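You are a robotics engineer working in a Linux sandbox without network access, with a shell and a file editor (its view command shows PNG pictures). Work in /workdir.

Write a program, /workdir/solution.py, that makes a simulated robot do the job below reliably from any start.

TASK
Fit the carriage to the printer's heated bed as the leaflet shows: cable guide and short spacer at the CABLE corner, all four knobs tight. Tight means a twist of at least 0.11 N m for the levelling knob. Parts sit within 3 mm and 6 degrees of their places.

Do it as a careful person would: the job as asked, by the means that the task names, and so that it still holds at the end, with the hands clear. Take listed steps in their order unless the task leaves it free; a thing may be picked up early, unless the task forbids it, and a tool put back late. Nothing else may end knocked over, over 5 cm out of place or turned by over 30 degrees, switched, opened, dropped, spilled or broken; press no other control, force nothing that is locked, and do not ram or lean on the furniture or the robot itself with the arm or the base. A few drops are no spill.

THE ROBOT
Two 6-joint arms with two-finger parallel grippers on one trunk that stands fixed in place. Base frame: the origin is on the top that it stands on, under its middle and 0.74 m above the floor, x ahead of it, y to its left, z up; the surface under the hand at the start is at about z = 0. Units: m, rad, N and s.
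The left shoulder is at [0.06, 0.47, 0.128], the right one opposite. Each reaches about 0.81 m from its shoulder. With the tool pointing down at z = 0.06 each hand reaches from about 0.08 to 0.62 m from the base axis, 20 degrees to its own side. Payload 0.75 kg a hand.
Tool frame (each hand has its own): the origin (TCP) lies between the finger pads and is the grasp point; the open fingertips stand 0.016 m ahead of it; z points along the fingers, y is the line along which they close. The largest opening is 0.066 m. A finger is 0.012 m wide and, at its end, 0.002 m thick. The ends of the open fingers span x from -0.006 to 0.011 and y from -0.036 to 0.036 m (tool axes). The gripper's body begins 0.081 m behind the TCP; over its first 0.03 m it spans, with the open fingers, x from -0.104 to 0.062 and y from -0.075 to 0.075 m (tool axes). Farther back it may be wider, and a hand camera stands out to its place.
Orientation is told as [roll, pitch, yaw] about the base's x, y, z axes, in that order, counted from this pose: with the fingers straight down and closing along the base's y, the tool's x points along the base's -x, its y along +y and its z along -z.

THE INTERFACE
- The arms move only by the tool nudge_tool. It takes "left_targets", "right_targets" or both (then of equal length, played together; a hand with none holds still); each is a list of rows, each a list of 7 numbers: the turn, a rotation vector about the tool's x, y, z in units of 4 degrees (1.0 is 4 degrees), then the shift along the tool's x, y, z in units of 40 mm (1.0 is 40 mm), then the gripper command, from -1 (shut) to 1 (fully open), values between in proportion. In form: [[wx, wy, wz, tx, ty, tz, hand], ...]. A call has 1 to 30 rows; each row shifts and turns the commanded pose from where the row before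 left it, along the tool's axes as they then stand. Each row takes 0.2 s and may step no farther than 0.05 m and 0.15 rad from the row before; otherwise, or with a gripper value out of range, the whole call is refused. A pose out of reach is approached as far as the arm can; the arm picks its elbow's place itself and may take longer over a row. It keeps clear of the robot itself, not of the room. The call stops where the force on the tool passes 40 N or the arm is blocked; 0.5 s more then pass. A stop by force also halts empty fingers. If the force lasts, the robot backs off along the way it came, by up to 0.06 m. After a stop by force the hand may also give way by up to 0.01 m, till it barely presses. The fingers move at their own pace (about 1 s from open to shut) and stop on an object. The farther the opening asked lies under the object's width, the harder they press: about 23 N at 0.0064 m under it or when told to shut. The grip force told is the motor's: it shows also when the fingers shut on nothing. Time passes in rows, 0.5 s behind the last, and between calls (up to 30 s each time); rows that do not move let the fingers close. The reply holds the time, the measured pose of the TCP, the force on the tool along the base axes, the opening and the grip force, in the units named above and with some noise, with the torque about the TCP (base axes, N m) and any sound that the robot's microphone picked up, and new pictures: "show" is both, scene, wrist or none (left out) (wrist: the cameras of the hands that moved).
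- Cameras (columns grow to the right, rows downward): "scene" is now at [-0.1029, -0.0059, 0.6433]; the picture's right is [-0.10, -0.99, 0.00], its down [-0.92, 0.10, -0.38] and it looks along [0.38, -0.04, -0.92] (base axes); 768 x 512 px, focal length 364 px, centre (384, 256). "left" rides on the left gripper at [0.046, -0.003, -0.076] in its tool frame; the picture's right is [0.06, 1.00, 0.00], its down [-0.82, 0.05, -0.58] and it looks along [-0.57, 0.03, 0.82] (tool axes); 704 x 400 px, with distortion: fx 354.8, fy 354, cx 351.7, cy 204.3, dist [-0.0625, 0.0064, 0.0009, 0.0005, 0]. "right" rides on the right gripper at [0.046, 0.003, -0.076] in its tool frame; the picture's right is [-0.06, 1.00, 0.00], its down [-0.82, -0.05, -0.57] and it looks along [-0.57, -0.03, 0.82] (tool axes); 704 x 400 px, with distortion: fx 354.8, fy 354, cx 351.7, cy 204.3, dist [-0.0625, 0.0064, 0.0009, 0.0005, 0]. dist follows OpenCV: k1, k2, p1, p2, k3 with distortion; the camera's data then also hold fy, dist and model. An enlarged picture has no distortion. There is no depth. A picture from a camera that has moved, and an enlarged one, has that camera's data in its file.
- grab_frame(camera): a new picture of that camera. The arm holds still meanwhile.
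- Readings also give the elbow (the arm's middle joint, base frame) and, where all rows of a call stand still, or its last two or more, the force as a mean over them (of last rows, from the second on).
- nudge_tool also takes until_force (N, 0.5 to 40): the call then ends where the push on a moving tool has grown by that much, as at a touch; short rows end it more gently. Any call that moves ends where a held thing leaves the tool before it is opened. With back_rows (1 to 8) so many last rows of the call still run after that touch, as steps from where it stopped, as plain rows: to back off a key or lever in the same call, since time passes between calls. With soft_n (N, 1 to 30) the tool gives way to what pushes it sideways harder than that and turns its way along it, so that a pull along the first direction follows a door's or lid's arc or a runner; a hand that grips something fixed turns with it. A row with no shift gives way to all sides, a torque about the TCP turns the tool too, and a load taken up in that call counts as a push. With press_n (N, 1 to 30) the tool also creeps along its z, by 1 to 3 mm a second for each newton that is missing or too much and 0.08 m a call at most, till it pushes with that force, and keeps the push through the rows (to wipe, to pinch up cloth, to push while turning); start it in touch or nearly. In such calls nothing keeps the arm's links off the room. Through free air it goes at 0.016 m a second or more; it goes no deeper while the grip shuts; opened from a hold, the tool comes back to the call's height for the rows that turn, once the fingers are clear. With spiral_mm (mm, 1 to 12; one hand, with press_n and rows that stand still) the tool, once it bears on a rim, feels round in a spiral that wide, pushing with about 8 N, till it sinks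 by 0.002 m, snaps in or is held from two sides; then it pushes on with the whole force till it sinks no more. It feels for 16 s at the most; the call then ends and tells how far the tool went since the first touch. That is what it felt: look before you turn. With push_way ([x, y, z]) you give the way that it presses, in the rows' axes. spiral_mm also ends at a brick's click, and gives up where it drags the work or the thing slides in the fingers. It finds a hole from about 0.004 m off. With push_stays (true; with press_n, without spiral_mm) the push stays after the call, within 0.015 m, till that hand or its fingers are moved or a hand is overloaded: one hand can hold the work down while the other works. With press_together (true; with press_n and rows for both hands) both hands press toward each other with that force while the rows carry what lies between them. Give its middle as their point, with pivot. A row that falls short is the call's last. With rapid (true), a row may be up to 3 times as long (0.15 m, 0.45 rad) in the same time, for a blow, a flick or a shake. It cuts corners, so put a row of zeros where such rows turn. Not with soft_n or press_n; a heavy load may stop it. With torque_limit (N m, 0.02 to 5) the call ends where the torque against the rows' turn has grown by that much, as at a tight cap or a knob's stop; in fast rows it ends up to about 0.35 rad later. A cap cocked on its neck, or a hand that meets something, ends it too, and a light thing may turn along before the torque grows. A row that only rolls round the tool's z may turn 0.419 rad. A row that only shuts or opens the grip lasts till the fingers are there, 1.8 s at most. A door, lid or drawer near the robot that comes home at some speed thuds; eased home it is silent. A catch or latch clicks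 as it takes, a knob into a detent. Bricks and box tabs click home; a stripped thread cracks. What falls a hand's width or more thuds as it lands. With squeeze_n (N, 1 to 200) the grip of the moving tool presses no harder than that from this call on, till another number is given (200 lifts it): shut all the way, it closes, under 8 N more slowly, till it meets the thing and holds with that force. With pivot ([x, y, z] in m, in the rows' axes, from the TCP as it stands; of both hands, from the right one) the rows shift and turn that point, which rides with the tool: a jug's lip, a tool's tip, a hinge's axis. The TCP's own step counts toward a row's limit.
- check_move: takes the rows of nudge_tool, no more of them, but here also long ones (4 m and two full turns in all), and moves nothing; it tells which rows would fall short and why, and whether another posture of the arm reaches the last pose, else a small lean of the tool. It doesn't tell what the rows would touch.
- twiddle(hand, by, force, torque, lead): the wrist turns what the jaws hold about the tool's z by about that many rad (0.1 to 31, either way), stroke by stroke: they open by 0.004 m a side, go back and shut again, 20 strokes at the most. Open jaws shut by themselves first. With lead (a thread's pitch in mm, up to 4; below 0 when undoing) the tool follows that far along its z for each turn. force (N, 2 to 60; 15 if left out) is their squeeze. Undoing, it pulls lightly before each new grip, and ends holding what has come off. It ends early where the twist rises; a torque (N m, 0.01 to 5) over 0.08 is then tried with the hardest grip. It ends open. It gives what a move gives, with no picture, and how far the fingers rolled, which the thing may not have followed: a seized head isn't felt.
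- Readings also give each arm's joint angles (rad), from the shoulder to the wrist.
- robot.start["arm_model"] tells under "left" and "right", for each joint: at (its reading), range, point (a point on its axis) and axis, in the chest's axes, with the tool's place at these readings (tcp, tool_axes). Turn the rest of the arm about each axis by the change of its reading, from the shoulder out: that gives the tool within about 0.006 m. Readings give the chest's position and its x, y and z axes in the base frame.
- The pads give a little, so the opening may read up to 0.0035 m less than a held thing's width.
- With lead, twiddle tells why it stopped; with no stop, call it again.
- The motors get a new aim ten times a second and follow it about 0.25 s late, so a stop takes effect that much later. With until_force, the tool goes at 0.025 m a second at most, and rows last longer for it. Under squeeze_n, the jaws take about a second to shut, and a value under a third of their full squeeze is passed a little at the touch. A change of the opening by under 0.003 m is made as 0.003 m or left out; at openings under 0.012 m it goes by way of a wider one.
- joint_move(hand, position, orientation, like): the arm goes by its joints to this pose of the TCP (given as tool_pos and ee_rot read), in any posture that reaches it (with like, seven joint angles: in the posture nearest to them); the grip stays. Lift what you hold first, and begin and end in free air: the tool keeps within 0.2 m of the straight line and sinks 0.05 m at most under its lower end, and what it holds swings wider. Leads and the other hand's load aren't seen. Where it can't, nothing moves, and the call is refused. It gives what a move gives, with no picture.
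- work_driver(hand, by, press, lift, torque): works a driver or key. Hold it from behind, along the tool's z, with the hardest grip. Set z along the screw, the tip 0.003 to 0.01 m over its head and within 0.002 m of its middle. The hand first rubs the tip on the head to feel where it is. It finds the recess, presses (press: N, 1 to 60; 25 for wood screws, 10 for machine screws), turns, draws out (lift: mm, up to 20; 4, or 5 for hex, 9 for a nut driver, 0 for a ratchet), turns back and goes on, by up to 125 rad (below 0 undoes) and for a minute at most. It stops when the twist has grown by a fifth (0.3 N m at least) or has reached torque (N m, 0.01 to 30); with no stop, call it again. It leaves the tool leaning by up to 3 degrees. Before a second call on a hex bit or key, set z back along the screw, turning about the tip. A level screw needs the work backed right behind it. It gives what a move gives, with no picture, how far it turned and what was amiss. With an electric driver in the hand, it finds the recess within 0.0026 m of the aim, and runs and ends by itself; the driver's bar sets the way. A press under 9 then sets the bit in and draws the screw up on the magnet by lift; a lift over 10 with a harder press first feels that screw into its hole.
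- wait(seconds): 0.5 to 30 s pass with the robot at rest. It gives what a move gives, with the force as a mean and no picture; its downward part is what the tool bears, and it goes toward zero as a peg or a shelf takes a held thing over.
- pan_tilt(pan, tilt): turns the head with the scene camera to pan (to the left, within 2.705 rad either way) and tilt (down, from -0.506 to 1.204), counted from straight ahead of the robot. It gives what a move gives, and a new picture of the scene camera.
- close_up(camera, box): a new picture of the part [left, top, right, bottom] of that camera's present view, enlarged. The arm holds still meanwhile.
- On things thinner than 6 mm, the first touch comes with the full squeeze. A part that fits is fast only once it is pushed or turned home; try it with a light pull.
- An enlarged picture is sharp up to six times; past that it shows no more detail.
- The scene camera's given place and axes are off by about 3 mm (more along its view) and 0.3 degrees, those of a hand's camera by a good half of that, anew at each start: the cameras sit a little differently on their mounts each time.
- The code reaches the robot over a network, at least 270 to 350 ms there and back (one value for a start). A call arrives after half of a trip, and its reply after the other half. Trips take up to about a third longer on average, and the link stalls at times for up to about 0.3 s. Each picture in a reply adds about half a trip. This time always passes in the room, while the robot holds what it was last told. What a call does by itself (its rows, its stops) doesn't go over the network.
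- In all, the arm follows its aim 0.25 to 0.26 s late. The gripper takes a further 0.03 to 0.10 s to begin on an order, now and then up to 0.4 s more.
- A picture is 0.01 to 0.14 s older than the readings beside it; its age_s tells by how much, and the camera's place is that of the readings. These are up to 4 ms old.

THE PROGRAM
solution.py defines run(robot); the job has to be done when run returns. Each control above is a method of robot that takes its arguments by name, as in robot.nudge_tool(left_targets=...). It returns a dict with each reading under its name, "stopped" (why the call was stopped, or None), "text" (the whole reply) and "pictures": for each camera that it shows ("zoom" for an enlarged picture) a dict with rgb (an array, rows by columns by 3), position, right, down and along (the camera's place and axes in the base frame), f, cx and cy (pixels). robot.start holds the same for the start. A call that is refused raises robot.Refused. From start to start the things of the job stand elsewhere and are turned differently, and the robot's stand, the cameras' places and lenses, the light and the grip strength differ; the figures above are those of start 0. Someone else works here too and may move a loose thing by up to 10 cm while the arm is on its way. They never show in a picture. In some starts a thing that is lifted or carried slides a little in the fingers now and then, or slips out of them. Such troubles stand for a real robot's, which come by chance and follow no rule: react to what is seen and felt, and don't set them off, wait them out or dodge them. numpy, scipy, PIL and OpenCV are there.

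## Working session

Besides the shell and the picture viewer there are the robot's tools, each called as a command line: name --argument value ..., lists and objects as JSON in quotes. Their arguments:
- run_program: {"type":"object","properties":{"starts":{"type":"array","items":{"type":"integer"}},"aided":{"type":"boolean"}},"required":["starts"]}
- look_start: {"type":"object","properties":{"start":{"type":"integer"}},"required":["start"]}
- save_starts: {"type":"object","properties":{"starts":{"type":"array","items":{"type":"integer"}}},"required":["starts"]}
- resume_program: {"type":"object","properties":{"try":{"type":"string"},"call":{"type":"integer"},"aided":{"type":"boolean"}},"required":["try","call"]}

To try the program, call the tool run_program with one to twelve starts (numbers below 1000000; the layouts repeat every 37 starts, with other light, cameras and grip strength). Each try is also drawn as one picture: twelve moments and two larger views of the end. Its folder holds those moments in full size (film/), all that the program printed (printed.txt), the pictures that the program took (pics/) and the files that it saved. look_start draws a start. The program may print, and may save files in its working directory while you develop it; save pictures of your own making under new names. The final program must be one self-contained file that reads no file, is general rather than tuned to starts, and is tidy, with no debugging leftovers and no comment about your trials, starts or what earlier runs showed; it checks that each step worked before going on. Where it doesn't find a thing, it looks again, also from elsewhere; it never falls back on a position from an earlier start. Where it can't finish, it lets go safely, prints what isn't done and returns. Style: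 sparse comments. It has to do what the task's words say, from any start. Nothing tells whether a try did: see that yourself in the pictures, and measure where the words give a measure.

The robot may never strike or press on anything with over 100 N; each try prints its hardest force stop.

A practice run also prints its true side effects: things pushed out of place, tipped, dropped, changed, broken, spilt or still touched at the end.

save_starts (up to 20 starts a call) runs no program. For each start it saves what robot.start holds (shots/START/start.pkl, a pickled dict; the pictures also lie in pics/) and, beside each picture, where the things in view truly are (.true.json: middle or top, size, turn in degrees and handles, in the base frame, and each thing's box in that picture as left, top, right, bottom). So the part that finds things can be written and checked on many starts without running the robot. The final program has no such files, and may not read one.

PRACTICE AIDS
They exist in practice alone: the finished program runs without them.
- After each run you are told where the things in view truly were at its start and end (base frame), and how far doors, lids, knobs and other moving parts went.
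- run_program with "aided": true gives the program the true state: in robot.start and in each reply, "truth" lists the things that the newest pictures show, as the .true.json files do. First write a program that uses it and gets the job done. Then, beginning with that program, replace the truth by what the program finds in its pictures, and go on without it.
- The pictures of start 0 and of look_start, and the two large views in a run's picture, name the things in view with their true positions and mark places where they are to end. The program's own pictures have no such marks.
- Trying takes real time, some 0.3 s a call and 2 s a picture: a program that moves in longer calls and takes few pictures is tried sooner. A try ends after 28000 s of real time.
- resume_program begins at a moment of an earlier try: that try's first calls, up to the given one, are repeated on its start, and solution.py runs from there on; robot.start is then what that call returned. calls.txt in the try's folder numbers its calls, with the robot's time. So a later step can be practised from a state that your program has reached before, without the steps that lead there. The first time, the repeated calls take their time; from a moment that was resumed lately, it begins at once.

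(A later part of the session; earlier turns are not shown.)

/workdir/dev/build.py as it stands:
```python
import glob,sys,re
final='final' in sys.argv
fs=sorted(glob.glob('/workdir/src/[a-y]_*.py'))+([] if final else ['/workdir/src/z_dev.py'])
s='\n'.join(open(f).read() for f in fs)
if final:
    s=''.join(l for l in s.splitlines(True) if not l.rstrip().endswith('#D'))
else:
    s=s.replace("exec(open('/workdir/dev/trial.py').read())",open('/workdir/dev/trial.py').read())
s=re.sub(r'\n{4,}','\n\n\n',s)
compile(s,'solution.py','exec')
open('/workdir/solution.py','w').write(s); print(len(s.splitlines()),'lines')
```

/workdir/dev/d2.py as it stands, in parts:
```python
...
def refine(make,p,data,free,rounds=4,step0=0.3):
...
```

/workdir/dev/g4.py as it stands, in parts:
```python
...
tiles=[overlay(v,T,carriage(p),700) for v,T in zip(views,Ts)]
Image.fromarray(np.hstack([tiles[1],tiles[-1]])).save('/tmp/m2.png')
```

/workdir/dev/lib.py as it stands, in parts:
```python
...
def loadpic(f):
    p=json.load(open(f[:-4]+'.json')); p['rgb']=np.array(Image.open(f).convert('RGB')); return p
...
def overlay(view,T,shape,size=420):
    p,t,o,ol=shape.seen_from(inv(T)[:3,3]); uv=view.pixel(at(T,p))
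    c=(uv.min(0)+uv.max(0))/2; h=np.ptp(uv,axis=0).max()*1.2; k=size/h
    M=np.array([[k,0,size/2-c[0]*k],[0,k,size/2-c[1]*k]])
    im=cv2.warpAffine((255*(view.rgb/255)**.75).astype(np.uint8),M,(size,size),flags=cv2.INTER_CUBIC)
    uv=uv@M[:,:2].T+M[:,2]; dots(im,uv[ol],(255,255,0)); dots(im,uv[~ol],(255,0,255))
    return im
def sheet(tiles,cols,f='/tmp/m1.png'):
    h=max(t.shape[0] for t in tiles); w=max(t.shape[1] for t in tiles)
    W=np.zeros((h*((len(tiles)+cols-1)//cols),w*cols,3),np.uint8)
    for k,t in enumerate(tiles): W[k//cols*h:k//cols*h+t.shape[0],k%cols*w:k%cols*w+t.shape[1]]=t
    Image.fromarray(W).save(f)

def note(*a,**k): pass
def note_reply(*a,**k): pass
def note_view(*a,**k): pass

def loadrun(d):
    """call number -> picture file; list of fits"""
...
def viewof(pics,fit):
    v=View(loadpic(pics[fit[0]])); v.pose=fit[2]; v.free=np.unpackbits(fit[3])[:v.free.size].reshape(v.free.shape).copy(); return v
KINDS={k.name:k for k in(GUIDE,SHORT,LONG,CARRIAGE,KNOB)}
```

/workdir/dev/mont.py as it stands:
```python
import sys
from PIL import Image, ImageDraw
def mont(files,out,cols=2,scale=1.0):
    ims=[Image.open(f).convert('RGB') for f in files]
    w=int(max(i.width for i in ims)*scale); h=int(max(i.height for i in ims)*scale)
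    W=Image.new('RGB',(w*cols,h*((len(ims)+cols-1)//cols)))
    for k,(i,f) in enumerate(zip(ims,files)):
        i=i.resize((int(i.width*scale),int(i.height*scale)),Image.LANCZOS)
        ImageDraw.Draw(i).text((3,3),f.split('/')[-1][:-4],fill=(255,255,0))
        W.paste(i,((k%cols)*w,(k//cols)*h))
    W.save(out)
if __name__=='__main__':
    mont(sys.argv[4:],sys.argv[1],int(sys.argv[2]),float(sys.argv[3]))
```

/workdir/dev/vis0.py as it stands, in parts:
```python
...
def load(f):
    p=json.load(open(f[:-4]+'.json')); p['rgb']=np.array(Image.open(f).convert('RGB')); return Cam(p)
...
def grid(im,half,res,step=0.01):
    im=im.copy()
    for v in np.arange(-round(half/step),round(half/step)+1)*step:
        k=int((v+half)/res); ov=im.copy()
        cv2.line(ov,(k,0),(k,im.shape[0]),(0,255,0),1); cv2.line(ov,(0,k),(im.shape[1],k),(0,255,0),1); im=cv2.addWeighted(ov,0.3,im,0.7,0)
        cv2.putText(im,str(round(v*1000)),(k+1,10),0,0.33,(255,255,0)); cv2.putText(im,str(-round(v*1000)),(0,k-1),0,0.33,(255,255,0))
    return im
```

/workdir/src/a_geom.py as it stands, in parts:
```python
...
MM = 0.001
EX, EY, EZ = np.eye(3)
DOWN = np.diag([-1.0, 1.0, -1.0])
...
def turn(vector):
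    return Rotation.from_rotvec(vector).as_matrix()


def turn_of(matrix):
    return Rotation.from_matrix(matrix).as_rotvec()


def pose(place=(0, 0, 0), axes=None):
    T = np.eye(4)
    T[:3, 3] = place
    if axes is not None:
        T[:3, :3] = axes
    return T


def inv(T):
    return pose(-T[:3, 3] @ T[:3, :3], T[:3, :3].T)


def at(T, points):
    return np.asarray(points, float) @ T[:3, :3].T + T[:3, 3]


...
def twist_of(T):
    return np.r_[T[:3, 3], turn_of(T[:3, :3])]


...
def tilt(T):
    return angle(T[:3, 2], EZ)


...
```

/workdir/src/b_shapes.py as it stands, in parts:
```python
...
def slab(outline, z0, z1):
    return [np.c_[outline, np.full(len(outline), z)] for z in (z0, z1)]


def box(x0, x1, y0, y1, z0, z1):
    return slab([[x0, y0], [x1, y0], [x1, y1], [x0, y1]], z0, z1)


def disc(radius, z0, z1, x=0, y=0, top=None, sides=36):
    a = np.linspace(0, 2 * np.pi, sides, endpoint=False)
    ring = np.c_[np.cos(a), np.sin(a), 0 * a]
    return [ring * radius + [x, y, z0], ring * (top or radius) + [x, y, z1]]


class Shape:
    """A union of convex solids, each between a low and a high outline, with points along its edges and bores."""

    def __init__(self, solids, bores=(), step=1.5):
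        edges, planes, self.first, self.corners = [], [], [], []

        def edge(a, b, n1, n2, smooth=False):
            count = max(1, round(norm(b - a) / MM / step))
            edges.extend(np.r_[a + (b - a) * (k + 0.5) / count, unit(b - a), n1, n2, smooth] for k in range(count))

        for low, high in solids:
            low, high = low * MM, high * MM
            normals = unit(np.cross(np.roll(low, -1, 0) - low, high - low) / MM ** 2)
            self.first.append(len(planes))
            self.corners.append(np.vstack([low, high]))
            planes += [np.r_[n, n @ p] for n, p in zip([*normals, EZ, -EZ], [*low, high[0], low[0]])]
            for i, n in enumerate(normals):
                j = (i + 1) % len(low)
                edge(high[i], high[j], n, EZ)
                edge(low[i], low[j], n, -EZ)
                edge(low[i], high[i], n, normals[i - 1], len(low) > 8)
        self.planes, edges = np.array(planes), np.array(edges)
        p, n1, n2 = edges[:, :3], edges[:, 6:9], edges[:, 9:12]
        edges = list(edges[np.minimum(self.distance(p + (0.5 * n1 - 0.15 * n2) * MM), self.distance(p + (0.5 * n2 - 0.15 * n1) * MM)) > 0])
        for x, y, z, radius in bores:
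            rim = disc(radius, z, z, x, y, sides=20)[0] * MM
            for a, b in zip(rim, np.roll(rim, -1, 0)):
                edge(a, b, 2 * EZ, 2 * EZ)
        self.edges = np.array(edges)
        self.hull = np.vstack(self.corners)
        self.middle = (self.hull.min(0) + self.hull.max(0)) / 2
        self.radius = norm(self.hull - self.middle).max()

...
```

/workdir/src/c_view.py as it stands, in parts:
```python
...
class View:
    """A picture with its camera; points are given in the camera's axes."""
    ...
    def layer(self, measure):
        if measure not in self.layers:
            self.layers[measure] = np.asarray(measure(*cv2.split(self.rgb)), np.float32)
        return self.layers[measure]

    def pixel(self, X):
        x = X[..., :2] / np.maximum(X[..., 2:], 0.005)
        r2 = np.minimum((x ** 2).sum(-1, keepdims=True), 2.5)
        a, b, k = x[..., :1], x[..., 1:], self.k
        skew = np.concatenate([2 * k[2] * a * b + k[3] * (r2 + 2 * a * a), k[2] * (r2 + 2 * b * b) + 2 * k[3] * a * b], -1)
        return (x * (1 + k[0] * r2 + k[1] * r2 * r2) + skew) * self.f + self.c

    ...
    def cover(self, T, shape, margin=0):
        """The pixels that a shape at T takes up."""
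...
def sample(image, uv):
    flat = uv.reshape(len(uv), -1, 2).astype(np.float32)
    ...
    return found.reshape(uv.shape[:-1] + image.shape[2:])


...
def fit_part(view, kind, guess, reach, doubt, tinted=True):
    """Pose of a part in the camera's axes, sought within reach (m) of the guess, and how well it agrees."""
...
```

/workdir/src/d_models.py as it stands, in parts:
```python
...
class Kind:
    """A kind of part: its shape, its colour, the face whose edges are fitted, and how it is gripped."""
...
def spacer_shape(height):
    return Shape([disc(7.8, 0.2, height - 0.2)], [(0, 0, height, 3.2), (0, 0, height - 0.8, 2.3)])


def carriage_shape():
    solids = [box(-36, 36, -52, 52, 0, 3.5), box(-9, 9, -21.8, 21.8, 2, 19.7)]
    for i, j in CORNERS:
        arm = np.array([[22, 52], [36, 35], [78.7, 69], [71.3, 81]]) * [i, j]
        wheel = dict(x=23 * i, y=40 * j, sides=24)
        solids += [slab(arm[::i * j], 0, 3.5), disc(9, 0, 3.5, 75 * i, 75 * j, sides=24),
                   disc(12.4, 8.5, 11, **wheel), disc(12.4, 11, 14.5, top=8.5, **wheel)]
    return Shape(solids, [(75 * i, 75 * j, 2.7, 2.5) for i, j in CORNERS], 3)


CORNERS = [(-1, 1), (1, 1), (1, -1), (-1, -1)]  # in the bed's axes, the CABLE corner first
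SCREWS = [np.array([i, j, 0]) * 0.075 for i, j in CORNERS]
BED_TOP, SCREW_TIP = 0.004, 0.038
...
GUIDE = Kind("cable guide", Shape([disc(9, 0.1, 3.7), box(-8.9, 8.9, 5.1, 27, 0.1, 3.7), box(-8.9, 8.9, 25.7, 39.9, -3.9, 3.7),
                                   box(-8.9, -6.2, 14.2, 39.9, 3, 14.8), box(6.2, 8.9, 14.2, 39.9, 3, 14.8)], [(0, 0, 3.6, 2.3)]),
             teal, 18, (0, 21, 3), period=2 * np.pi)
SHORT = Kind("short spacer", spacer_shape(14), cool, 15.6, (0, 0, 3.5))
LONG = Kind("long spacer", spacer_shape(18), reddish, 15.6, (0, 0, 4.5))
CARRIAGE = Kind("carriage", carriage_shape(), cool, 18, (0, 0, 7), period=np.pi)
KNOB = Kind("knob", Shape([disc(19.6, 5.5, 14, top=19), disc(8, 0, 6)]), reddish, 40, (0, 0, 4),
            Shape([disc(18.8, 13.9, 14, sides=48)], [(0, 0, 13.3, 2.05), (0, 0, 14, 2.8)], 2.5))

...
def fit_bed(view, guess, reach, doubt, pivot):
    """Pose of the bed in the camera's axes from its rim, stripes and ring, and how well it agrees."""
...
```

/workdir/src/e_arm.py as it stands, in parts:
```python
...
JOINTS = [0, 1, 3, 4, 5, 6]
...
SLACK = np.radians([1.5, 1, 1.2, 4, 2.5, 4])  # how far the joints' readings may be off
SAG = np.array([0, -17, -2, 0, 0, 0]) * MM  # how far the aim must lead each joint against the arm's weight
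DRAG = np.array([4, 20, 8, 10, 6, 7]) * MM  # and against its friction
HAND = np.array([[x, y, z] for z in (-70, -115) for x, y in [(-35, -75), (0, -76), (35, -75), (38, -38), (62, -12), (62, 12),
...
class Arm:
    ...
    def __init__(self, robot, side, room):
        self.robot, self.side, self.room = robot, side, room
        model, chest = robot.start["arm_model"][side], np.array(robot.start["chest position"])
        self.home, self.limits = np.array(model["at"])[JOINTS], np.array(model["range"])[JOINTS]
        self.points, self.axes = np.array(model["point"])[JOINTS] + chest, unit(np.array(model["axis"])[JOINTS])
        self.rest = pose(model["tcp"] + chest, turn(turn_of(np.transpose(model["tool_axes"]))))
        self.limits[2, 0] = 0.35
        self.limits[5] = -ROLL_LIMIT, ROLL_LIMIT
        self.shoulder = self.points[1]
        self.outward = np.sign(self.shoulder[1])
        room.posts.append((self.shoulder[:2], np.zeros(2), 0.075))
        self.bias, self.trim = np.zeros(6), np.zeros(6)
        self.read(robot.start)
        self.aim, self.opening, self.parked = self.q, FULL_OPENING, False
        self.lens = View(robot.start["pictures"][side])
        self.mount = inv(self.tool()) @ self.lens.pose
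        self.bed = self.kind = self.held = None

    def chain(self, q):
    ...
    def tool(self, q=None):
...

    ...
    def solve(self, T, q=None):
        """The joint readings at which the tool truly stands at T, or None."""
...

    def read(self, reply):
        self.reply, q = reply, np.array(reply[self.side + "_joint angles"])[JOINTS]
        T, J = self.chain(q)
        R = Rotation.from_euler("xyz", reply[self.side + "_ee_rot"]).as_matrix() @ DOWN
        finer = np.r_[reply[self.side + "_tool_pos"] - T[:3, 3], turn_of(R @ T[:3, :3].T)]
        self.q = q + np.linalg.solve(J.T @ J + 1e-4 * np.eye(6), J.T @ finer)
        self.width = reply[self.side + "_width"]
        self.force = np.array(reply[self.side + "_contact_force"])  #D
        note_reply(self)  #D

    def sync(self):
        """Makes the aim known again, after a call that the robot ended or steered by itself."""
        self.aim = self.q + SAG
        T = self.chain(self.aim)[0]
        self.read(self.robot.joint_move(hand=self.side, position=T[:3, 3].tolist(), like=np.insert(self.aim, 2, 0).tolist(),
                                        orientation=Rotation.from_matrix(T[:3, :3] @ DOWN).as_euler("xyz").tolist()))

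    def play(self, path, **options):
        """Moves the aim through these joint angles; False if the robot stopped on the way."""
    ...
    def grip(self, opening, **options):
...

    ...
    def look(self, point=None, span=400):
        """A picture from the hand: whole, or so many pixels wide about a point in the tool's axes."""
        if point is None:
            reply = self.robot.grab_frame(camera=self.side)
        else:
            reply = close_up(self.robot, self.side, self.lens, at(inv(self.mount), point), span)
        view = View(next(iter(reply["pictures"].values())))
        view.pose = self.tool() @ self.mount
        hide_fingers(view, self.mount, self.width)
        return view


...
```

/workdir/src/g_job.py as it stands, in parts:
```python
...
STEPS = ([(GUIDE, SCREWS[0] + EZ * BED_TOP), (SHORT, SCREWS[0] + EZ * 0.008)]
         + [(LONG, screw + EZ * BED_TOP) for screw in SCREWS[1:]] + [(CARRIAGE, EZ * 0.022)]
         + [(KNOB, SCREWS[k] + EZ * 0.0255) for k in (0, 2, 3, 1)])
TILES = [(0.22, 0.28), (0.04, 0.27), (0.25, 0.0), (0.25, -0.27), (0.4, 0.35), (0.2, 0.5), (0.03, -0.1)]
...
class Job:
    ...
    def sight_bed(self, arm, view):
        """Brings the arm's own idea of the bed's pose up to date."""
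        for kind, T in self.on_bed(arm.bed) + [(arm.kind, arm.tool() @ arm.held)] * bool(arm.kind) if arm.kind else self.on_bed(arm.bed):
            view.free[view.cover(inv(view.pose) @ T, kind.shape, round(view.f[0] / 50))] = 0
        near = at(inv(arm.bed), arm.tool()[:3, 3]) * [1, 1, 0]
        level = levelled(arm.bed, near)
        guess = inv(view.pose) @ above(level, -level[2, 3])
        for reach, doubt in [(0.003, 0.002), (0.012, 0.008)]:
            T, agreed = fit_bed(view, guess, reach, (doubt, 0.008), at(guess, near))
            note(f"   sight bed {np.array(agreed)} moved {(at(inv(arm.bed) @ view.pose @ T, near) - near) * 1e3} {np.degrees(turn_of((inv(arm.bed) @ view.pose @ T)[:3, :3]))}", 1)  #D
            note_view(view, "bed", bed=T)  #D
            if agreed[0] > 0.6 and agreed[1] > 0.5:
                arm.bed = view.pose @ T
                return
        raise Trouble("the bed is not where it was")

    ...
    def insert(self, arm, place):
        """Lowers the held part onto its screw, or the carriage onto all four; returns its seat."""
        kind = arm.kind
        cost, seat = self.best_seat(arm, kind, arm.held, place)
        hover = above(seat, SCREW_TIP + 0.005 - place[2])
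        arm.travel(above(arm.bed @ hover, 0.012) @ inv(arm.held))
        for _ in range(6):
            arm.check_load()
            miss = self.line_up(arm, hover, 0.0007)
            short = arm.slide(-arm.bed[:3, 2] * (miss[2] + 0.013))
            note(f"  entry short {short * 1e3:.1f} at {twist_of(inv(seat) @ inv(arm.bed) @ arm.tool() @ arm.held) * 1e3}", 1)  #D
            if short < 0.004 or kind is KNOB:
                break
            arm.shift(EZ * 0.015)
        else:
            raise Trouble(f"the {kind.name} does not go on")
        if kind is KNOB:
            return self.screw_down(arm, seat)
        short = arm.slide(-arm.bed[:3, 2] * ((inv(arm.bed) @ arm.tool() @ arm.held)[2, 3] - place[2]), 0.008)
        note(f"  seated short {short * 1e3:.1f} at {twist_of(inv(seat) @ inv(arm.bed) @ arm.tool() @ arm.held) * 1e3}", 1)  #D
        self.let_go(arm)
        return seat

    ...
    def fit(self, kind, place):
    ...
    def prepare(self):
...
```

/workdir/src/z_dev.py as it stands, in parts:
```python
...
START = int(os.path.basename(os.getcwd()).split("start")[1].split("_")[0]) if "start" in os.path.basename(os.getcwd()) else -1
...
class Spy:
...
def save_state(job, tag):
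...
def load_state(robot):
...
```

```bash
cd /workdir/dev; python3 - <<'E'
from lib import *
pics,fits=loadrun('008_start0')
def g(n,box,k):
    im=Image.open(pics[n]).convert('RGB').crop(box); im=im.resize((int(im.width*k),int(im.height*k)),Image.BICUBIC)
    return (255*(np.array(im)/255)**.6).astype(np.uint8)
o=cv2.resize(cv2.imread('/workdir/runs/008_start0/ov/0054_placed.jpg')[30:330,230:480,::-1],None,fx=2,fy=2)
sheet([g(191,(150,0,560,350),1.75),g(210,(170,0,520,300),2.05),o],3,'/tmp/m3.png')
E
```

```text
(no output)
```

View /tmp/m3.png

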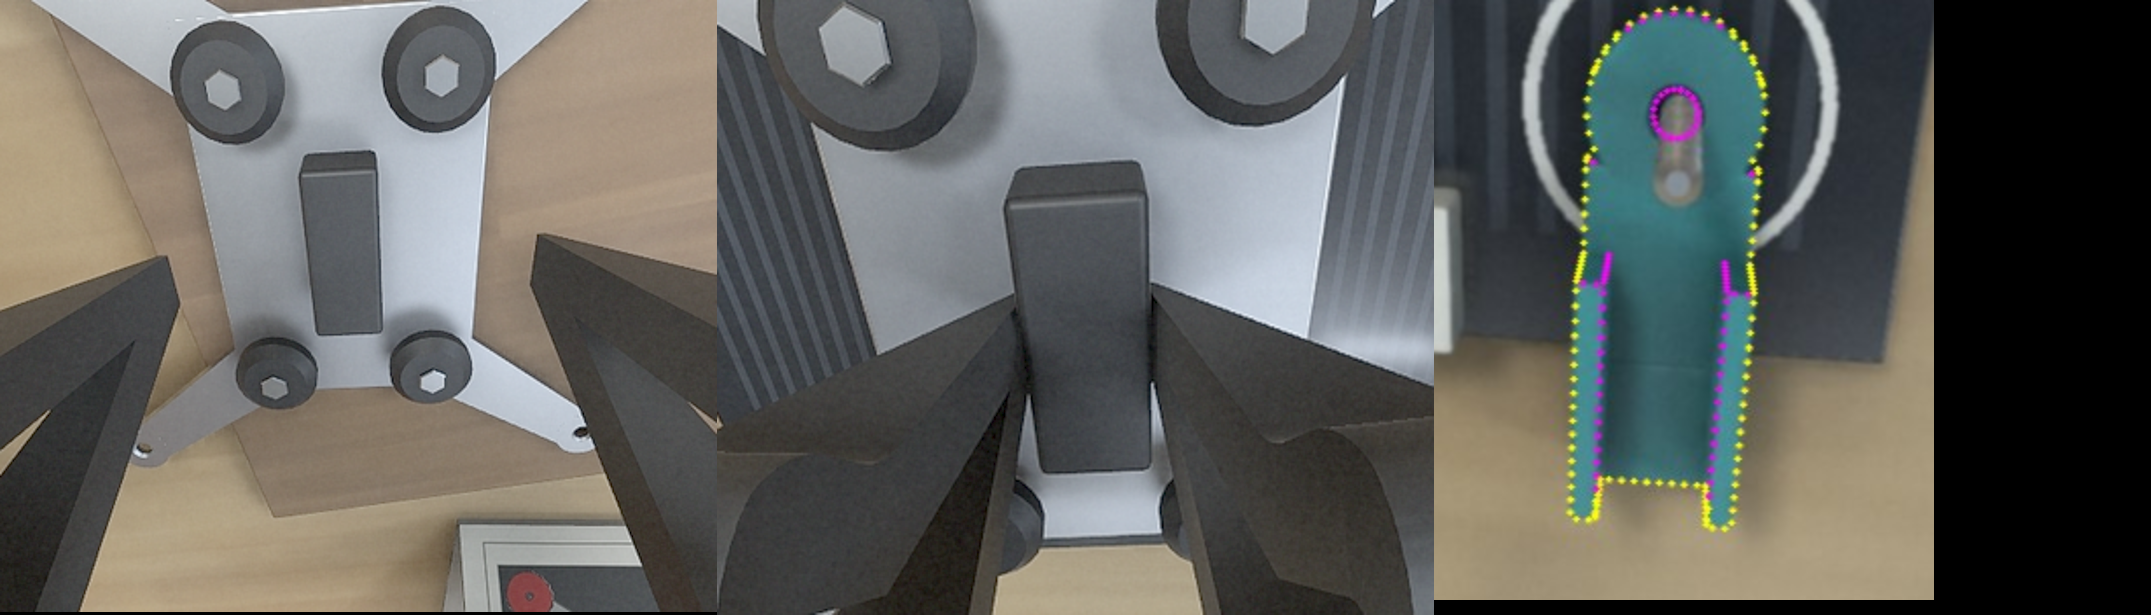

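```bash
cd /workdir; python3 - <<'E'
p='src/d_models.py'; s=open(p).read()
s=s.replace('''    return Shape([disc(7.8, 0.2, height - 0.2)], [(0, 0, height, 3.2), (0, 0, height - 0.8, 2.3)])''','''    solids = [disc(7.3, 0, 0.6, top=8), disc(8, 0.6, height - 0.9), disc(8, height - 0.9, height, top=7.3)]
    return Shape(solids, [(0, 0, height, 3.2), (0, 0, height - 1.1, 2.4)])''')
s=s.replace("cool, 15.6,","cool, 16,").replace("reddish, 15.6,","reddish, 16,")
open(p,'w').write(s)
E
cd dev; python3 - <<'E'
from lib import *
pics,fits=loadrun('008_start0')
for i,f in enumerate(fits):
    if f[1] in('placed','held') and fits[i-1][1]=='bed':
        b=fits[i-1]; K=KINDS[f[5][0]]; z=viewof(pics,f); w=viewof(pics,b); w2=View(loadpic(pics[b[0]]))
        Tz,az=fit_part(z,K,f[5][1],0.002,(0.004,0.01),tinted=False)
        Tw,aw=fit_part(w2,K,Tz,0.001,(0.004,0.01),tinted=False)
        z.free[z.cover(Tz,K.shape,12)]=0
        Bz,ab=fit_bed(z,b[4],0.002,(0.002,0.008),Tz[:3,3])
        rel=lambda B,T:((inv(B)@T)[:3,3]*1e3)
        print(f[0],f[1],K.name[:5],'zoom-whole cam',(Tz-Tw)[:3,3]*1e3,'rel ww',rel(b[4],Tw),'wz',rel(b[4],Tz),'zz',rel(Bz,Tz),np.array([az,aw,*ab]).round(2))
print(json.load(open(pics[53][:-4]+'.json')));print(json.load(open(pics[54][:-4]+'.json')))
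E
```

```text
42 held cable zoom-whole cam [-0.028  0.245 -0.132] rel ww [-76.692  73.75   49.943] wz [-76.674  73.877  50.191] zz [-76.791  73.933  49.868] [0.85 0.92 0.86 0.72 0.07]
47 held cable zoom-whole cam [-0.022  0.191 -0.298] rel ww [-75.205  75.781  41.815] wz [-75.188  75.767  42.169] zz [-75.275  75.684  41.883] [0.81 0.9  0.85 0.71 0.13]
54 placed cable zoom-whole cam [-0.951  0.24  -0.186] rel ww [-74.413  74.729   4.352] wz [-73.474  74.881   4.659] zz [-74.463  74.569   4.776] [0.82 0.9  0.85 0.79 0.27]
68 held short zoom-whole cam [ 0.025  0.145 -1.127] rel ww [-78.346  74.001  47.977] wz [-78.232  73.471  48.975] zz [-78.593  73.714  47.763] [0.84 0.66 0.58 0.   0.67]
72 held short zoom-whole cam [ 0.024  0.212 -0.998] rel ww [-74.858  74.952  41.764] wz [-74.782  74.531  42.69 ] zz [-74.986  74.336  41.773] [0.81 0.66 0.62 0.   0.63]
80 placed short zoom-whole cam [ 0.149  0.39  -1.432] rel ww [-74.458  74.902   9.387] wz [-74.468  74.347  10.771] zz [-74.52   74.619  10.301] [0.72 0.71 0.71 0.29 0.74]
116 held long  zoom-whole cam [-0.179  0.219 -1.921] rel ww [75.265 74.451 49.002] wz [75.662 75.279 50.712] zz [75.848 75.357 50.639] [0.77 0.78 0.78 0.76 0.  ]
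120 held long  zoom-whole cam [-0.014  0.138 -1.577] rel ww [74.927 74.406 42.607] wz [75.399 75.035 43.981] zz [75.547 75.154 44.202] [0.78 0.72 0.81 0.72 0.  ]
128 placed long  zoom-whole cam [ 0.117 -0.207  0.255] rel ww [74.738 75.036  4.385] wz [74.849 74.98   4.059] zz [74.764 75.216  4.32 ] [0.8  0.79 0.9  0.92 0.  ]
144 held long  zoom-whole cam [-0.177  0.148 -1.154] rel ww [ 71.645 -76.023  45.592] wz [ 71.104 -75.839  46.621] zz [ 71.101 -76.002  46.109] [0.89 0.68 0.81 0.58 0.  ]
149 held long  zoom-whole cam [-0.108  0.141 -1.34 ] rel ww [ 75.546 -74.904  41.499] wz [ 74.936 -74.593  42.664] zz [ 74.917 -74.729  42.413] [0.87 0.67 0.79 0.58 0.  ]
157 placed long  zoom-whole cam [-0.024 -0.37   0.589] rel ww [ 74.53  -75.058   5.424] wz [ 74.548 -75.102   4.73 ] zz [ 74.687 -75.226   4.721] [0.75 0.72 0.92 0.88 0.  ]
172 held long  zoom-whole cam [-0.126  0.227 -1.371] rel ww [-76.643 -74.941  49.363] wz [-76.95  -75.461  50.62 ] zz [-76.988 -75.642  50.841] [0.88 0.68 0.86 0.72 0.  ]
175 held long  zoom-whole cam [-0.09   0.15  -1.016] rel ww [-74.644 -75.177  42.688] wz [-74.891 -75.578  43.606] zz [-75.    -75.803  43.862] [0.88 0.66 0.82 0.72 0.  ]
185 placed long  zoom-whole cam [ 0.128 -0.278  0.475] rel ww [-75.336 -75.686   5.419] wz [-75.401 -75.57    4.871] zz [-75.417 -75.783   5.976] [0.77 0.74 0.91 0.87 0.  ]
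203 held carri zoom-whole cam [-0.     0.061 -0.003] rel ww [ 2.809 -1.126 49.436] wz [ 2.812 -1.078 49.474] zz [ 3.061 -1.078 49.232] [0.63 0.31 0.93 0.95 0.  ]
210 held carri zoom-whole cam [-0.021  0.045 -0.046] rel ww [-0.235  0.206 44.322] wz [-0.214  0.215 44.386] zz [-0.058  0.215 44.136] [0.59 0.3  0.93 0.95 0.  ]
216 held carri zoom-whole cam [-0.011  0.06  -0.065] rel ww [-0.474 -0.93  43.173] wz [-0.462 -0.919 43.261] zz [-0.534 -0.919 43.539] [0.59 0.3  0.91 0.95 0.  ]
220 held carri zoom-whole cam [-0.028  0.054 -0.054] rel ww [-0.287 -0.028 43.689] wz [-0.258 -0.018 43.764] zz [-0.189 -0.018 43.55 ] [0.59 0.3  0.93 0.95 0.  ]
228 placed carri zoom-whole cam [-0.108 -0.046  0.185] rel ww [-0.06   0.149 21.389] wz [ 0.055  0.213 21.214] zz [ 0.02   0.135 21.434] [0.7  0.54 0.92 0.96 0.  ]
{'position': [0.26, 0.0906, 0.1441], 'right': [-0.0612, 0.9977, 0.0309], 'down': [0.7903, 0.0295, 0.6119], 'along': [0.6096, 0.0619, -0.7903], 'f': 354.8, 'cx': 351.7, 'cy': 204.3, 'fy': 354.0, 'dist': [-0.0625, 0.0064, 0.0009, 0.0005, 0], 'model': 'radial', 'age_s': 0.027}
{'position': [0.2599, 0.0911, 0.1444], 'right': [-0.0611, 0.9976, 0.0348], 'down': [0.7913, 0.0272, 0.6109], 'along': [0.6084, 0.0648, -0.791], 'f': 651.7, 'cx': 347.7, 'cy': 391.7, 'age_s': 0.035}
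```

```bash
cd /workdir; python3 - <<'E'
p='src/b_shapes.py'; s=open(p).read()
s=s.replace('''with points along its edges and bores."""

    def __init__(self, solids, bores=(), step=1.5):''','''with points along its edges and further rims."""

    def __init__(self, solids, rims=(), step=1.5):''')
s=s.replace('''        for x, y, z, radius in bores:
            rim = disc(radius, z, z, x, y, sides=20)[0] * MM
            for a, b in zip(rim, np.roll(rim, -1, 0)):
                edge(a, b, 2 * EZ, 2 * EZ)
''','''        for rim in rims:
            for a, b in zip(rim * MM, np.roll(rim, -1, 0) * MM):
                edge(a, b, 2 * EZ, 2 * EZ)
''')
s=s.replace('''class Shape:''','''def circle(radius, z, x=0, y=0):
    return disc(radius, z, z, x, y, sides=20)[0]


class Shape:''')
open(p,'w').write(s)
p='src/d_models.py'; s=open(p).read()
s=s.replace("[(0, 0, height, 3.2), (0, 0, height - 1.1, 2.4)]","[circle(3.2, height), circle(2.4, height - 1.1)]")
s=s.replace("[(0, 0, 3.6, 2.3)]","[circle(2.3, 3.6)]").replace("[(0, 0, 13.3, 2.05), (0, 0, 14, 2.8)]","[circle(2.05, 13.3), circle(2.8, 14)]")
s=s.replace("[(75 * i, 75 * j, 2.7, 2.5) for i, j in CORNERS]","[circle(2.5, 2.7, 75 * i, 75 * j) for i, j in CORNERS]")
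open(p,'w').write(s)
E
cd dev; cat > d3.py <<'E'
from d2 import *
def make(p,key):
    t,px,py,bx,by,bz,by0,wx,wy,wr,wz,wr2,wt,hr,hz,ax,ay,a1,a2,er,rh=p
    solids=[box(-px,px,-py,py,0,t),box(-bx,bx,-by,by,2,bz)]; rims=[box(-bx-.3,bx+.3,-by0,by0,t,t)[0]]
    for i,j in CORNERS:
        arm=np.array([[ax,py],[px,ay],[75+a1*.62,75-a1*.78],[75-a2*.62,75+a2*.78]])*[i,j]
        wheel=dict(x=wx*i,y=wy*j,sides=24)
        solids+=[slab(arm[::i*j],0,t),disc(er,0,t,75*i,75*j,sides=24),disc(wr,wz-1.5,wz,**wheel),disc(wr,wz,wt,top=wr2,**wheel)]
        rims+=[circle(rh,t-.8,75*i,75*j),circle(hr,hz,wx*i,wy*j)]
    return Kind('c',Shape(solids,rims,3),cool,18,(0,0,7))
if __name__=='__main__':
    pics,fits=loadrun('008_start0')
    F=[f for f in fits if f[5] and f[5][0]=='carriage' and f[0] in(191,196,200,210,228)]
    data=[(viewof(pics,f),f[5][1],'c',(0.004,0.01)) for f in F]
    for s in (0,7,11):
        L=pickle.load(open(f'/workdir/runs/006_start{s}/log.pkl','rb'))
        o=[o for t in L if t[0]=='scene' for o in t[4]['truth'] if o['name']=='bed carriage'][0]
        v=View([t for t in L if t[0]=='zcarr'][0][4]['pictures']['zoom'])
        data.append((v,fit_part(v,CARRIAGE,inv(v.pose)@pose([*o['centre'][:2],0.008],turn(EZ*np.radians(o['yaw']))),0.01,(0.01,0.02))[0],'c',(0.004,0.005)))
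    p,Ts=refine(make,[3.5,36,52,9,21.8,19.7,22,23,40,12.2,10.5,9,13,4.1,15.5,22,35,7,7,9,2.5],data,range(21),4,0.7)
    K=make(p,0); tiles=[]
    for d,T in zip(data,Ts):
        T,a=fit_part(d[0],K,T,0.002,(0.004,0.01),tinted=False); print(round(a,2),(d[0].pose@T)[:3,3]*1e3,((d[0].pose@T)[:3,3]-(d[0].pose@d[1])[:3,3])*1e3,np.degrees(tilt(d[0].pose@T)).round(2))
        tiles.append(overlay(d[0],T,K.shape,640))
    sheet([tiles[k] for k in(0,3,6)],3,'/tmp/m3.png')
E
time python3 d3.py
```

```text
0 0.2303 [ 4.2 36.  52.   9.  21.8 19.7 22.7 23.  40.  12.2 10.5  9.  15.8  4.1 14.1 22.  35.   7.   7.7  9.   2.5]
1 0.2252 [ 3.78 36.   52.    9.   21.8  18.86 22.7  23.   40.   12.2  10.08  9.   15.8   4.1  14.1  22.   35.    7.    7.7   9.    2.5 ]
2 0.2193 [ 3.78  36.    52.     9.    21.8   18.86  22.7   23.    40.    12.2   10.08   9.252 15.8    4.1   14.1   22.    35.     7.252  7.448  8.748  2.5  ]
3 0.2077 [ 3.78  36.    51.698  9.    21.8   19.011 22.398 23.    40.    12.351 10.231  9.252 16.102  4.1   14.1   21.546 35.     7.252  7.448  8.748  2.5  ]
0.8 [ 225.634 -278.033    7.191] [ 0.569 -0.075 -0.607] 0.15
0.81 [ 224.865 -277.846    6.355] [-0.175  0.034 -0.411] 0.26
0.78 [ 221.549 -278.136   37.125] [-0.134  0.049 -0.141] 0.21
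0.79 [212.457   6.73   43.859] [-0.081  0.023 -0.248] 0.5
0.8 [213.893   5.961  20.425] [-0.036 -0.01  -0.418] 0.31
0.74 [ 226.522 -273.496    8.867] [-0.523  0.4    0.818] 0.26
0.77 [ 264.113 -311.025   10.085] [-1.633  1.357  2.253] 0.11
0.76 [ 223.066 -295.781    8.796] [-0.61   0.547  1.051] 0.52
real	0m37.306s
user	0m37.109s
sys	0m0.168s
```

```bash
cd /workdir/dev; cat > d4.py <<'E'
from d3 import *
pics,fits=loadrun('008_start0')
F=[f for f in fits if f[5] and f[5][0]=='carriage' and f[0] in(191,196,210,228)]
p=[3.78,36,51.7,9,21.8,19,22.4,23,40,12.3,10.2,9.2,16.1,4.1,14.1,21.5,35,7.25,7.45,8.75,2.5]
K=make(p,0); V=[]
for f in F:
    v=viewof(pics,f); T,a=fit_part(v,K,f[5][1],0.002,(0.004,0.01),tinted=False); V.append((v,T))
import matplotlib; matplotlib.use('Agg'); import matplotlib.pyplot as plt
rs=np.arange(2.5,14,0.1); zs=np.arange(2,22,0.2); a=np.linspace(0,2*np.pi,72,endpoint=False); ring=np.c_[np.cos(a),np.sin(a),0*a]
fig,ax=plt.subplots(1,2,figsize=(12,7))
M=np.zeros((2,len(zs),len(rs))); N=M*0+1e-6
for v,T in V:
    L=v.layer(light); G=np.hypot(cv2.Sobel(L,cv2.CV_32F,1,0),cv2.Sobel(L,cv2.CV_32F,0,1)); G=np.minimum(G,0.5)
    eye=inv(T)[:3,3]
    for i,j in CORNERS:
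        near=int(j*eye[1]>0)
        for iz,z in enumerate(zs):
            P=(rs[:,None,None]*ring+[23*i,40*j,z])*MM; uv=v.pixel(at(T,P)); w=sample(v.free,uv)*(uv[...,1]>2)
            M[near,iz]+=(sample(G,uv)*w).sum(1); N[near,iz]+=w.sum(1)
for k in(0,1): ax[k].imshow(M[k]/N[k],origin='lower',extent=[rs[0],rs[-1],zs[0],zs[-1]]); ax[k].grid(alpha=.3)
plt.tight_layout(); plt.savefig('/tmp/m2.png',dpi=70)
E
python3 d4.py 2>&1 | tail -3
```

```text
    import matplotlib; matplotlib.use('Agg'); import matplotlib.pyplot as plt
    ^^^^^^^^^^^^^^^^^
ModuleNotFoundError: No module named 'matplotlib'
```

```bash
cd /workdir/dev; sed -i '/matplotlib/d;/plt\./d;/ax\[k\]/d' d4.py; cat >> d4.py <<'E'
from scipy.ndimage import maximum_filter
A=M/N; S=A.mean(0)
for name,X in(('far',A[0]),('near',A[1]),('both',S)):
    pk=np.argwhere((X==maximum_filter(X,7))&(X>0.1)); print(name,[(round(rs[b],1).item(),round(zs[a],1).item(),round(X[a,b],2).item()) for a,b in sorted(pk,key=lambda k:-X[k[0],k[1]])[:9]])
im=np.hstack([A[0],A[1]])[::-1]; Image.fromarray(cv2.resize((im/im.max()*255).astype(np.uint8),None,fx=4,fy=5)).save('/tmp/m2.png')
E
python3 d4.py
```

```text
far [(3.8, 17.6, 0.5), (12.4, 12.8, 0.48), (12.9, 11.0, 0.45), (9.3, 16.2, 0.41), (12.3, 8.2, 0.4), (8.6, 2.6, 0.36), (9.0, 3.0, 0.36), (10.2, 2.0, 0.35), (2.5, 14.0, 0.35)]
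near [(3.5, 17.8, 0.5), (12.4, 12.4, 0.49), (9.1, 16.0, 0.49), (12.1, 6.6, 0.37), (9.7, 21.0, 0.35), (12.5, 21.8, 0.23), (7.4, 2.8, 0.22), (2.5, 2.0, 0.2), (13.9, 12.6, 0.17)]
both [(3.6, 17.6, 0.5), (12.4, 12.6, 0.49), (9.2, 16.0, 0.45), (10.9, 10.0, 0.28), (10.7, 18.2, 0.28), (7.9, 2.0, 0.28), (9.7, 20.8, 0.28), (2.5, 11.6, 0.28), (7.0, 4.4, 0.27)]
```

```bash
cd /workdir/dev; sed -i 's/disc(wr,wz-1.5,wz,\*\*wheel)/disc(wr,7.2,wz,**wheel)/; s/\[3.5,36,52,9,21.8,19.7,22,23,40,12.2,10.5,9,13,4.1,15.5,22,35,7,7,9,2.5\],data,range(21),4,0.7/[4,36,52,9,21.8,19.7,22,23,40,12.4,12.5,9.2,16,3.7,17.7,22,35,7.3,7.3,8.8,2.5],data,range(21),4,0.4/' d3.py; python3 d3.py
```

```text
0 0.2188 [ 4.  36.  52.   9.  22.2 18.9 22.4 23.  40.  12.4 12.5  9.2 16.   3.7 17.7 22.4 35.   7.3  7.3  8.8  2.5]
1 0.2095 [ 3.76 36.   52.24  9.   21.96 18.9  22.4  23.   40.   12.4  12.5   9.2  16.    3.46 17.7  22.4  35.    7.3   7.54  8.8   2.5 ]
2 0.2005 [ 3.76  36.    51.952  9.    21.96  18.756 22.4   23.    40.    12.256 12.788  9.2   16.     3.46  17.7   22.112 34.856  7.156  7.54   8.8    2.5  ]
3 0.1978 [ 3.76  36.    51.866  9.    22.046 18.67  22.4   23.    39.914 12.256 12.788  9.2   15.914  3.46  17.786 21.853 34.856  7.242  7.367  8.886  2.5  ]
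0.85 [ 225.623 -278.058    7.189] [ 0.558 -0.1   -0.609] 0.13
0.89 [ 224.879 -277.851    6.471] [-0.161  0.03  -0.295] 0.23
0.87 [ 221.499 -278.147   37.201] [-0.184  0.038 -0.065] 0.18
0.86 [212.417   6.733  43.911] [-0.121  0.027 -0.196] 0.34
0.88 [213.921   5.949  20.498] [-0.007 -0.023 -0.345] 0.3
0.73 [ 226.697 -273.669    8.467] [-0.347  0.227  0.419] 0.19
0.78 [ 264.594 -311.423    9.378] [-1.151  0.959  1.546] 0.06
0.78 [ 224.233 -296.77     6.876] [ 0.558 -0.441 -0.869] 0.39
```

```bash
cd /workdir; python3 - <<'E'
p='src/d_models.py'; s=open(p).read()
a=s.index('def carriage_shape'); b=s.index('CORNERS = [')
s=s[:a]+'''def carriage_shape():
    solids, rims = [box(-36, 36, -52, 52, 0, 3), box(-9, 9, -22, 22, 2, 17.9)], [box(-9.3, 9.3, -22.4, 22.4, 3, 3)[0]]
    for i, j in CORNERS:
        arm = np.array([[22, 52], [36, 35], [79.5, 69.3], [70.5, 80.7]]) * [i, j]
        wheel = dict(x=23 * i, y=40 * j, sides=24)
        solids += [slab(arm[::i * j], 0, 3), disc(8.9, 0, 3, 75 * i, 75 * j, sides=24),
                   disc(12.3, 6.4, 12, **wheel), disc(12.3, 12, 15.1, top=9.2, **wheel)]
        rims += [circle(2.5, 2.2, 75 * i, 75 * j), circle(3.5, 17, 23 * i, 40 * j)]
    return Shape(solids, rims, 3)


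'''+s[b:]
s=s.replace("cool, 18, (0, 0, 7), period","cool, 18, (0, 0, 6.5), period")
open(p,'w').write(s)

p='src/e_arm.py'; s=open(p).read()
s=s.replace("SAG = np.array([0, -17, -2, 0, 0, 0])","SAG = np.array([0, -18, -12, 0, 8, 0])").replace("DRAG = np.array([4, 20, 8, 10, 6, 7])","DRAG = np.array([2, 20, 8, 4, 6, 3])")
a=s.index("    def read(self, reply):"); b=s.index("    def sync(self)")
s=s[:a]+'''    def read(self, reply):
        self.reply, self.width = reply, reply[self.side + "_width"]
        self.q = np.array(reply[self.side + "_joint angles"])[JOINTS]
        self.refine(pose(reply[self.side + "_tool_pos"], Rotation.from_euler("xyz", reply[self.side + "_ee_rot"]).as_matrix() @ DOWN))
        self.force = np.array(reply[self.side + "_contact_force"])  #D
        note_reply(self)  #D

    def refine(self, told):
        T, J = self.chain(self.q)
        finer = np.r_[told[:3, 3] - T[:3, 3], turn_of(told[:3, :3] @ T[:3, :3].T)]
        self.q = self.q + np.linalg.solve(J.T @ J + 1e-4 * np.eye(6), J.T @ finer)

'''+s[b:]
s=s.replace("        self.mount = inv(self.tool()) @ self.lens.pose\n","        self.mount = self.told_mount = inv(self.tool()) @ self.lens.pose\n")
s=s.replace("        view.pose = self.tool() @ self.mount\n","        self.refine(view.pose @ inv(self.told_mount))\n        view.pose = self.tool() @ self.mount\n")
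open(p,'w').write(s)

p='src/g_job.py'; s=open(p).read()
s=s.replace("EZ * 0.0255)","EZ * 0.025)")
s=s.replace("if agreed[0] > 0.6 and agreed[1] > 0.5:","if agreed[0] > 0.7 or min(agreed[:2]) > 0.5:")
s=s.replace("""            if short < 0.004 or kind is KNOB:""","""            if short < 0.004 or kind is KNOB:""")
s=s.replace('''note(f"  seated short {short * 1e3:.1f} at {twist_of(inv(seat) @ inv(arm.bed) @ arm.tool() @ arm.held) * 1e3}", 1)''','''note(f"  seated {kind.name} short {short * 1e3:.1f} in tool {(at(inv(arm.tool()) @ arm.bed, place) - arm.held[:3, 3]) * 1e3}", 1)''')
open(p,'w').write(s)
E
cat > dev/trial.py <<'E'
def knob_trial(job, arm, seat):
    save_state(job, 'knob on tip')
    job.seat = seat
    knob_exp(job, arm)

def knob_exp(job, arm):
    cw = -np.sign(arm.axes[5, 2]); e6 = np.eye(6)[5]
    def show(tag):
        r = arm.reply
        note(f"{tag} knob {(inv(arm.bed) @ arm.tool() @ arm.held)[:3, 3] * 1e3} q6 {arm.q[5]:.2f} F {r[arm.side + '_contact_force']} M {r[arm.side + '_moment']} w {arm.width} {r['text'].split('time_s')[0]!r} {[l for l in r['text'].splitlines() if 'sound' in l or 'hear' in l]}", 1)
    show('start')
    while cw * arm.aim[5] < 2.2:
        arm.play([arm.aim + e6 * cw * 0.6]); show('turn')
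    note_view(arm.look(at(arm.held, [0, 0, 0.014]), 400), 'turned')
    for k in range(3):
        arm.grip(0.046); show('open')
        arm.play([np.r_[arm.aim[:5], -cw * 2.8]]); show('back')
        note_view(arm.look(at(arm.held, [0, 0, 0.014]), 400), 'open')
        arm.grip(0); show('shut')
        arm.play([np.r_[arm.aim[:5], cw * 2.8]]); show('stroke')
    arm.grip(0.046)
    arm.play([np.r_[arm.aim[:5], 0]])
    for k in range(2):
        arm.read(job.robot.twiddle(hand=arm.side, by=31, lead=0.7, torque=0.18)); show('twiddle'); note(arm.reply['text'], 1)
        note_view(arm.look(at(arm.held, [0, 0, 0.014]), 400), 'twiddled')
    raise SystemError('stop')

def run(robot):
    robot = Spy(robot)
    t0 = time.time()
    try:
        if robot.start['time_s'] > 0:
            job = load_state(robot)
        else:
            job = Job(robot)
            job.prepare()
            save_state(job, 'prepared')
        for arm in job.arms:
            if arm.kind is KNOB:
                knob_exp(job, arm)
        steps = {1: STEPS[6:]}.get(START, STEPS)
        for kind, place in steps[len(job.fitted):]:
            job.fit(kind, place)
            save_state(job, kind.name)
    except Exception:
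        note(traceback.format_exc(), 1); note(' | '.join(traceback.format_exc().splitlines()[-4:])[-200:])
    note(f"real {time.time() - t0:.0f}")
E
python3 dev/build.py
```

```text
1328 lines
```

run_program --starts '[1]' --aided true

```text
start 1: the program ran to its end; ended at 77 s after 35 calls; force stops 0; side effects: none; picture: runs/009_start1/film.png
truly, at the start (base frame, m): heated bed middle [0.305, 0.029, 0.019], turned -85.0 degrees; cable guide middle [0.378, 0.375, 0.014], turned 75.0 degrees; short spacer middle [0.277, 0.366, 0.015], turned -90.0 degrees; long spacer middle [0.277, 0.314, 0.017], turned -90.0 degrees; long spacer middle [0.259, 0.279, 0.017], turned 6.0 degrees; long spacer middle [0.277, 0.21, 0.017], turned -90.0 degrees; bed carriage middle [0.235, -0.251, 0.018], turned -113.0 degrees; levelling knob middle [0.064, 0.321, 0.007], turned 134.0 degrees; levelling knob middle [0.206, 0.326, 0.015], turned 83.0 degrees; levelling knob middle [0.114, 0.227, 0.007], turned -72.0 degrees; levelling knob middle [0.337, 0.286, 0.015], turned 71.0 degrees; model kit box middle [0.57, -0.43, 0.035], turned -96.0 degrees; spacer board middle [0.277, 0.291, 0.006], turned -90.0 degrees; carriage board middle [0.281, -0.229, 0.004], turned -85.0 degrees
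truly, at the end (base frame, m): heated bed middle [0.305, 0.029, 0.019], turned -85.0 degrees; cable guide middle [0.378, 0.375, 0.014], turned 75.0 degrees; short spacer middle [0.277, 0.366, 0.015], turned -90.0 degrees; long spacer middle [0.277, 0.314, 0.017], turned -90.0 degrees; long spacer middle [0.259, 0.279, 0.017], turned 6.0 degrees; long spacer middle [0.277, 0.21, 0.017], turned -90.0 degrees; bed carriage middle [0.235, -0.251, 0.018], turned -113.0 degrees; levelling knob middle [0.064, 0.321, 0.007], turned 134.0 degrees; levelling knob middle [0.206, 0.326, 0.015], turned 83.0 degrees; levelling knob middle [0.114, 0.227, 0.007], turned -72.0 degrees; levelling knob middle [0.337, 0.286, 0.015], turned 71.0 degrees; spacer board middle [0.277, 0.291, 0.006], turned -90.0 degrees; carriage board middle [0.281, -0.229, 0.004], turned -85.0 degrees; model kit box middle [0.57, -0.43, 0.035], turned -96.0 degrees
[77] ~~~^^^^^^^^^^^^^^^^^^^^^^^^^^^ |   File "solution.py", line 1074, in pick |     raise Trouble(f"the fingers don't get round the {kind.name}") | <run_path>.Trouble: the fingers don't get round the knob
[77] real 102
```

```bash
cd /workdir/runs/009_start1; grep -v " at \[0" log.txt | cut -c1-170 | sed -n 10,26p; tail -3 moves.txt; python3 ../../dev/mont.py /tmp/m1.png 2 0.8 ov/*spot.jpg
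```

```text
[25 56] ckpt prepared call 25
[25 56]  knob by left cost 1.67 direct True
[27 61]    spot knob 1.02 [ 68.95 322.48   0.76] tilt 0.2 moved [ 5.11  1.35 -8.24]
[27 61]         level [ 68.97 322.42   0.55]
[30 67]    settle 0 miss [-0.57 -2.16  0.74] spin [-0.28  0.08  0.02] dq [-2.31 -2.33  4.57 -2.12  2.5  -1.32] trim [0. 0. 0. 0. 0. 0.] sg [ 1.  1.  1.  1. -1.  1.]
[31 70]    settle 1 miss [-0.44 -1.3   1.72] spin [-0.04 -0.11  0.01] dq [-6.14  1.02  6.6   2.33 -6.85 -7.78] trim [-1.04 -1.05  2.06 -0.95  1.13 -0.59] sg [ 1.  1.  1. 
[32 73]    settle 2 miss [ 0.18 -0.79  1.93] spin [-0.32 -0.08 -0.16] dq [-0.6   8.61  2.77  1.27 -5.68  1.36] trim [-3.8  -0.59  5.03  0.1  -1.95 -4.09] sg [ 1.  1.  1. 
[33 73]    spot knob 0.75 [ 68.64 323.03   0.32] tilt 0.3 moved [-0.35  0.64 -0.23]
[33 73]         level [ 68.6  323.11   0.37]
[33 73]    pick miss [ 0.98 -0.22 18.22]
[34 76]    slide [  0.02  -0.13 -18.22] extra 0.0 went [-0.09 -0.35 -0.62] F [-0.3  1.2  6.6]
[35 77]    slide [  0.02  -0.13 -18.22] extra 4.0 went [-0.09 -0.24 -0.92] F [-2.5  1.4  5.6]
[35 77] Traceback (most recent call last):
  File "solution.py", line 1323, in run
    job.fit(kind, place)
    ~~~~~~~^^^^^^^^^^^^^
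  File "solution.py", line 1173, in fit
32 73.0 left p [ 69.13 321.72  38.48] q [ 1.5  -0.5   2.72 -0.    0.94  0.44] lead [-2.41 10.02  3.8   5.37 -5.63  0.27] F [-1.7, 0.5, 8.3] M [0.38, -0.05, 0.0] w 0.0581 
34 76.0 left p [ 69.13 322.22  37.97] q [ 1.5  -0.5   2.72 -0.    0.94  0.44] lead [  -3.52   77.01   38.26    6.49 -109.76   -1.47] F [-0.3, 1.2, 6.6] M [0.36, -0.06, -0.01] w 0.0581 
35 77.0 left p [ 69.13 322.33  37.68] q [ 1.5  -0.5   2.72 -0.    0.94  0.44] lead [  -3.5    93.19   44.51    6.49 -132.19   -1.43] F [-2.5, 1.4, 5.6] M [0.31, -0.09, 0.0] w 0.0581 
```

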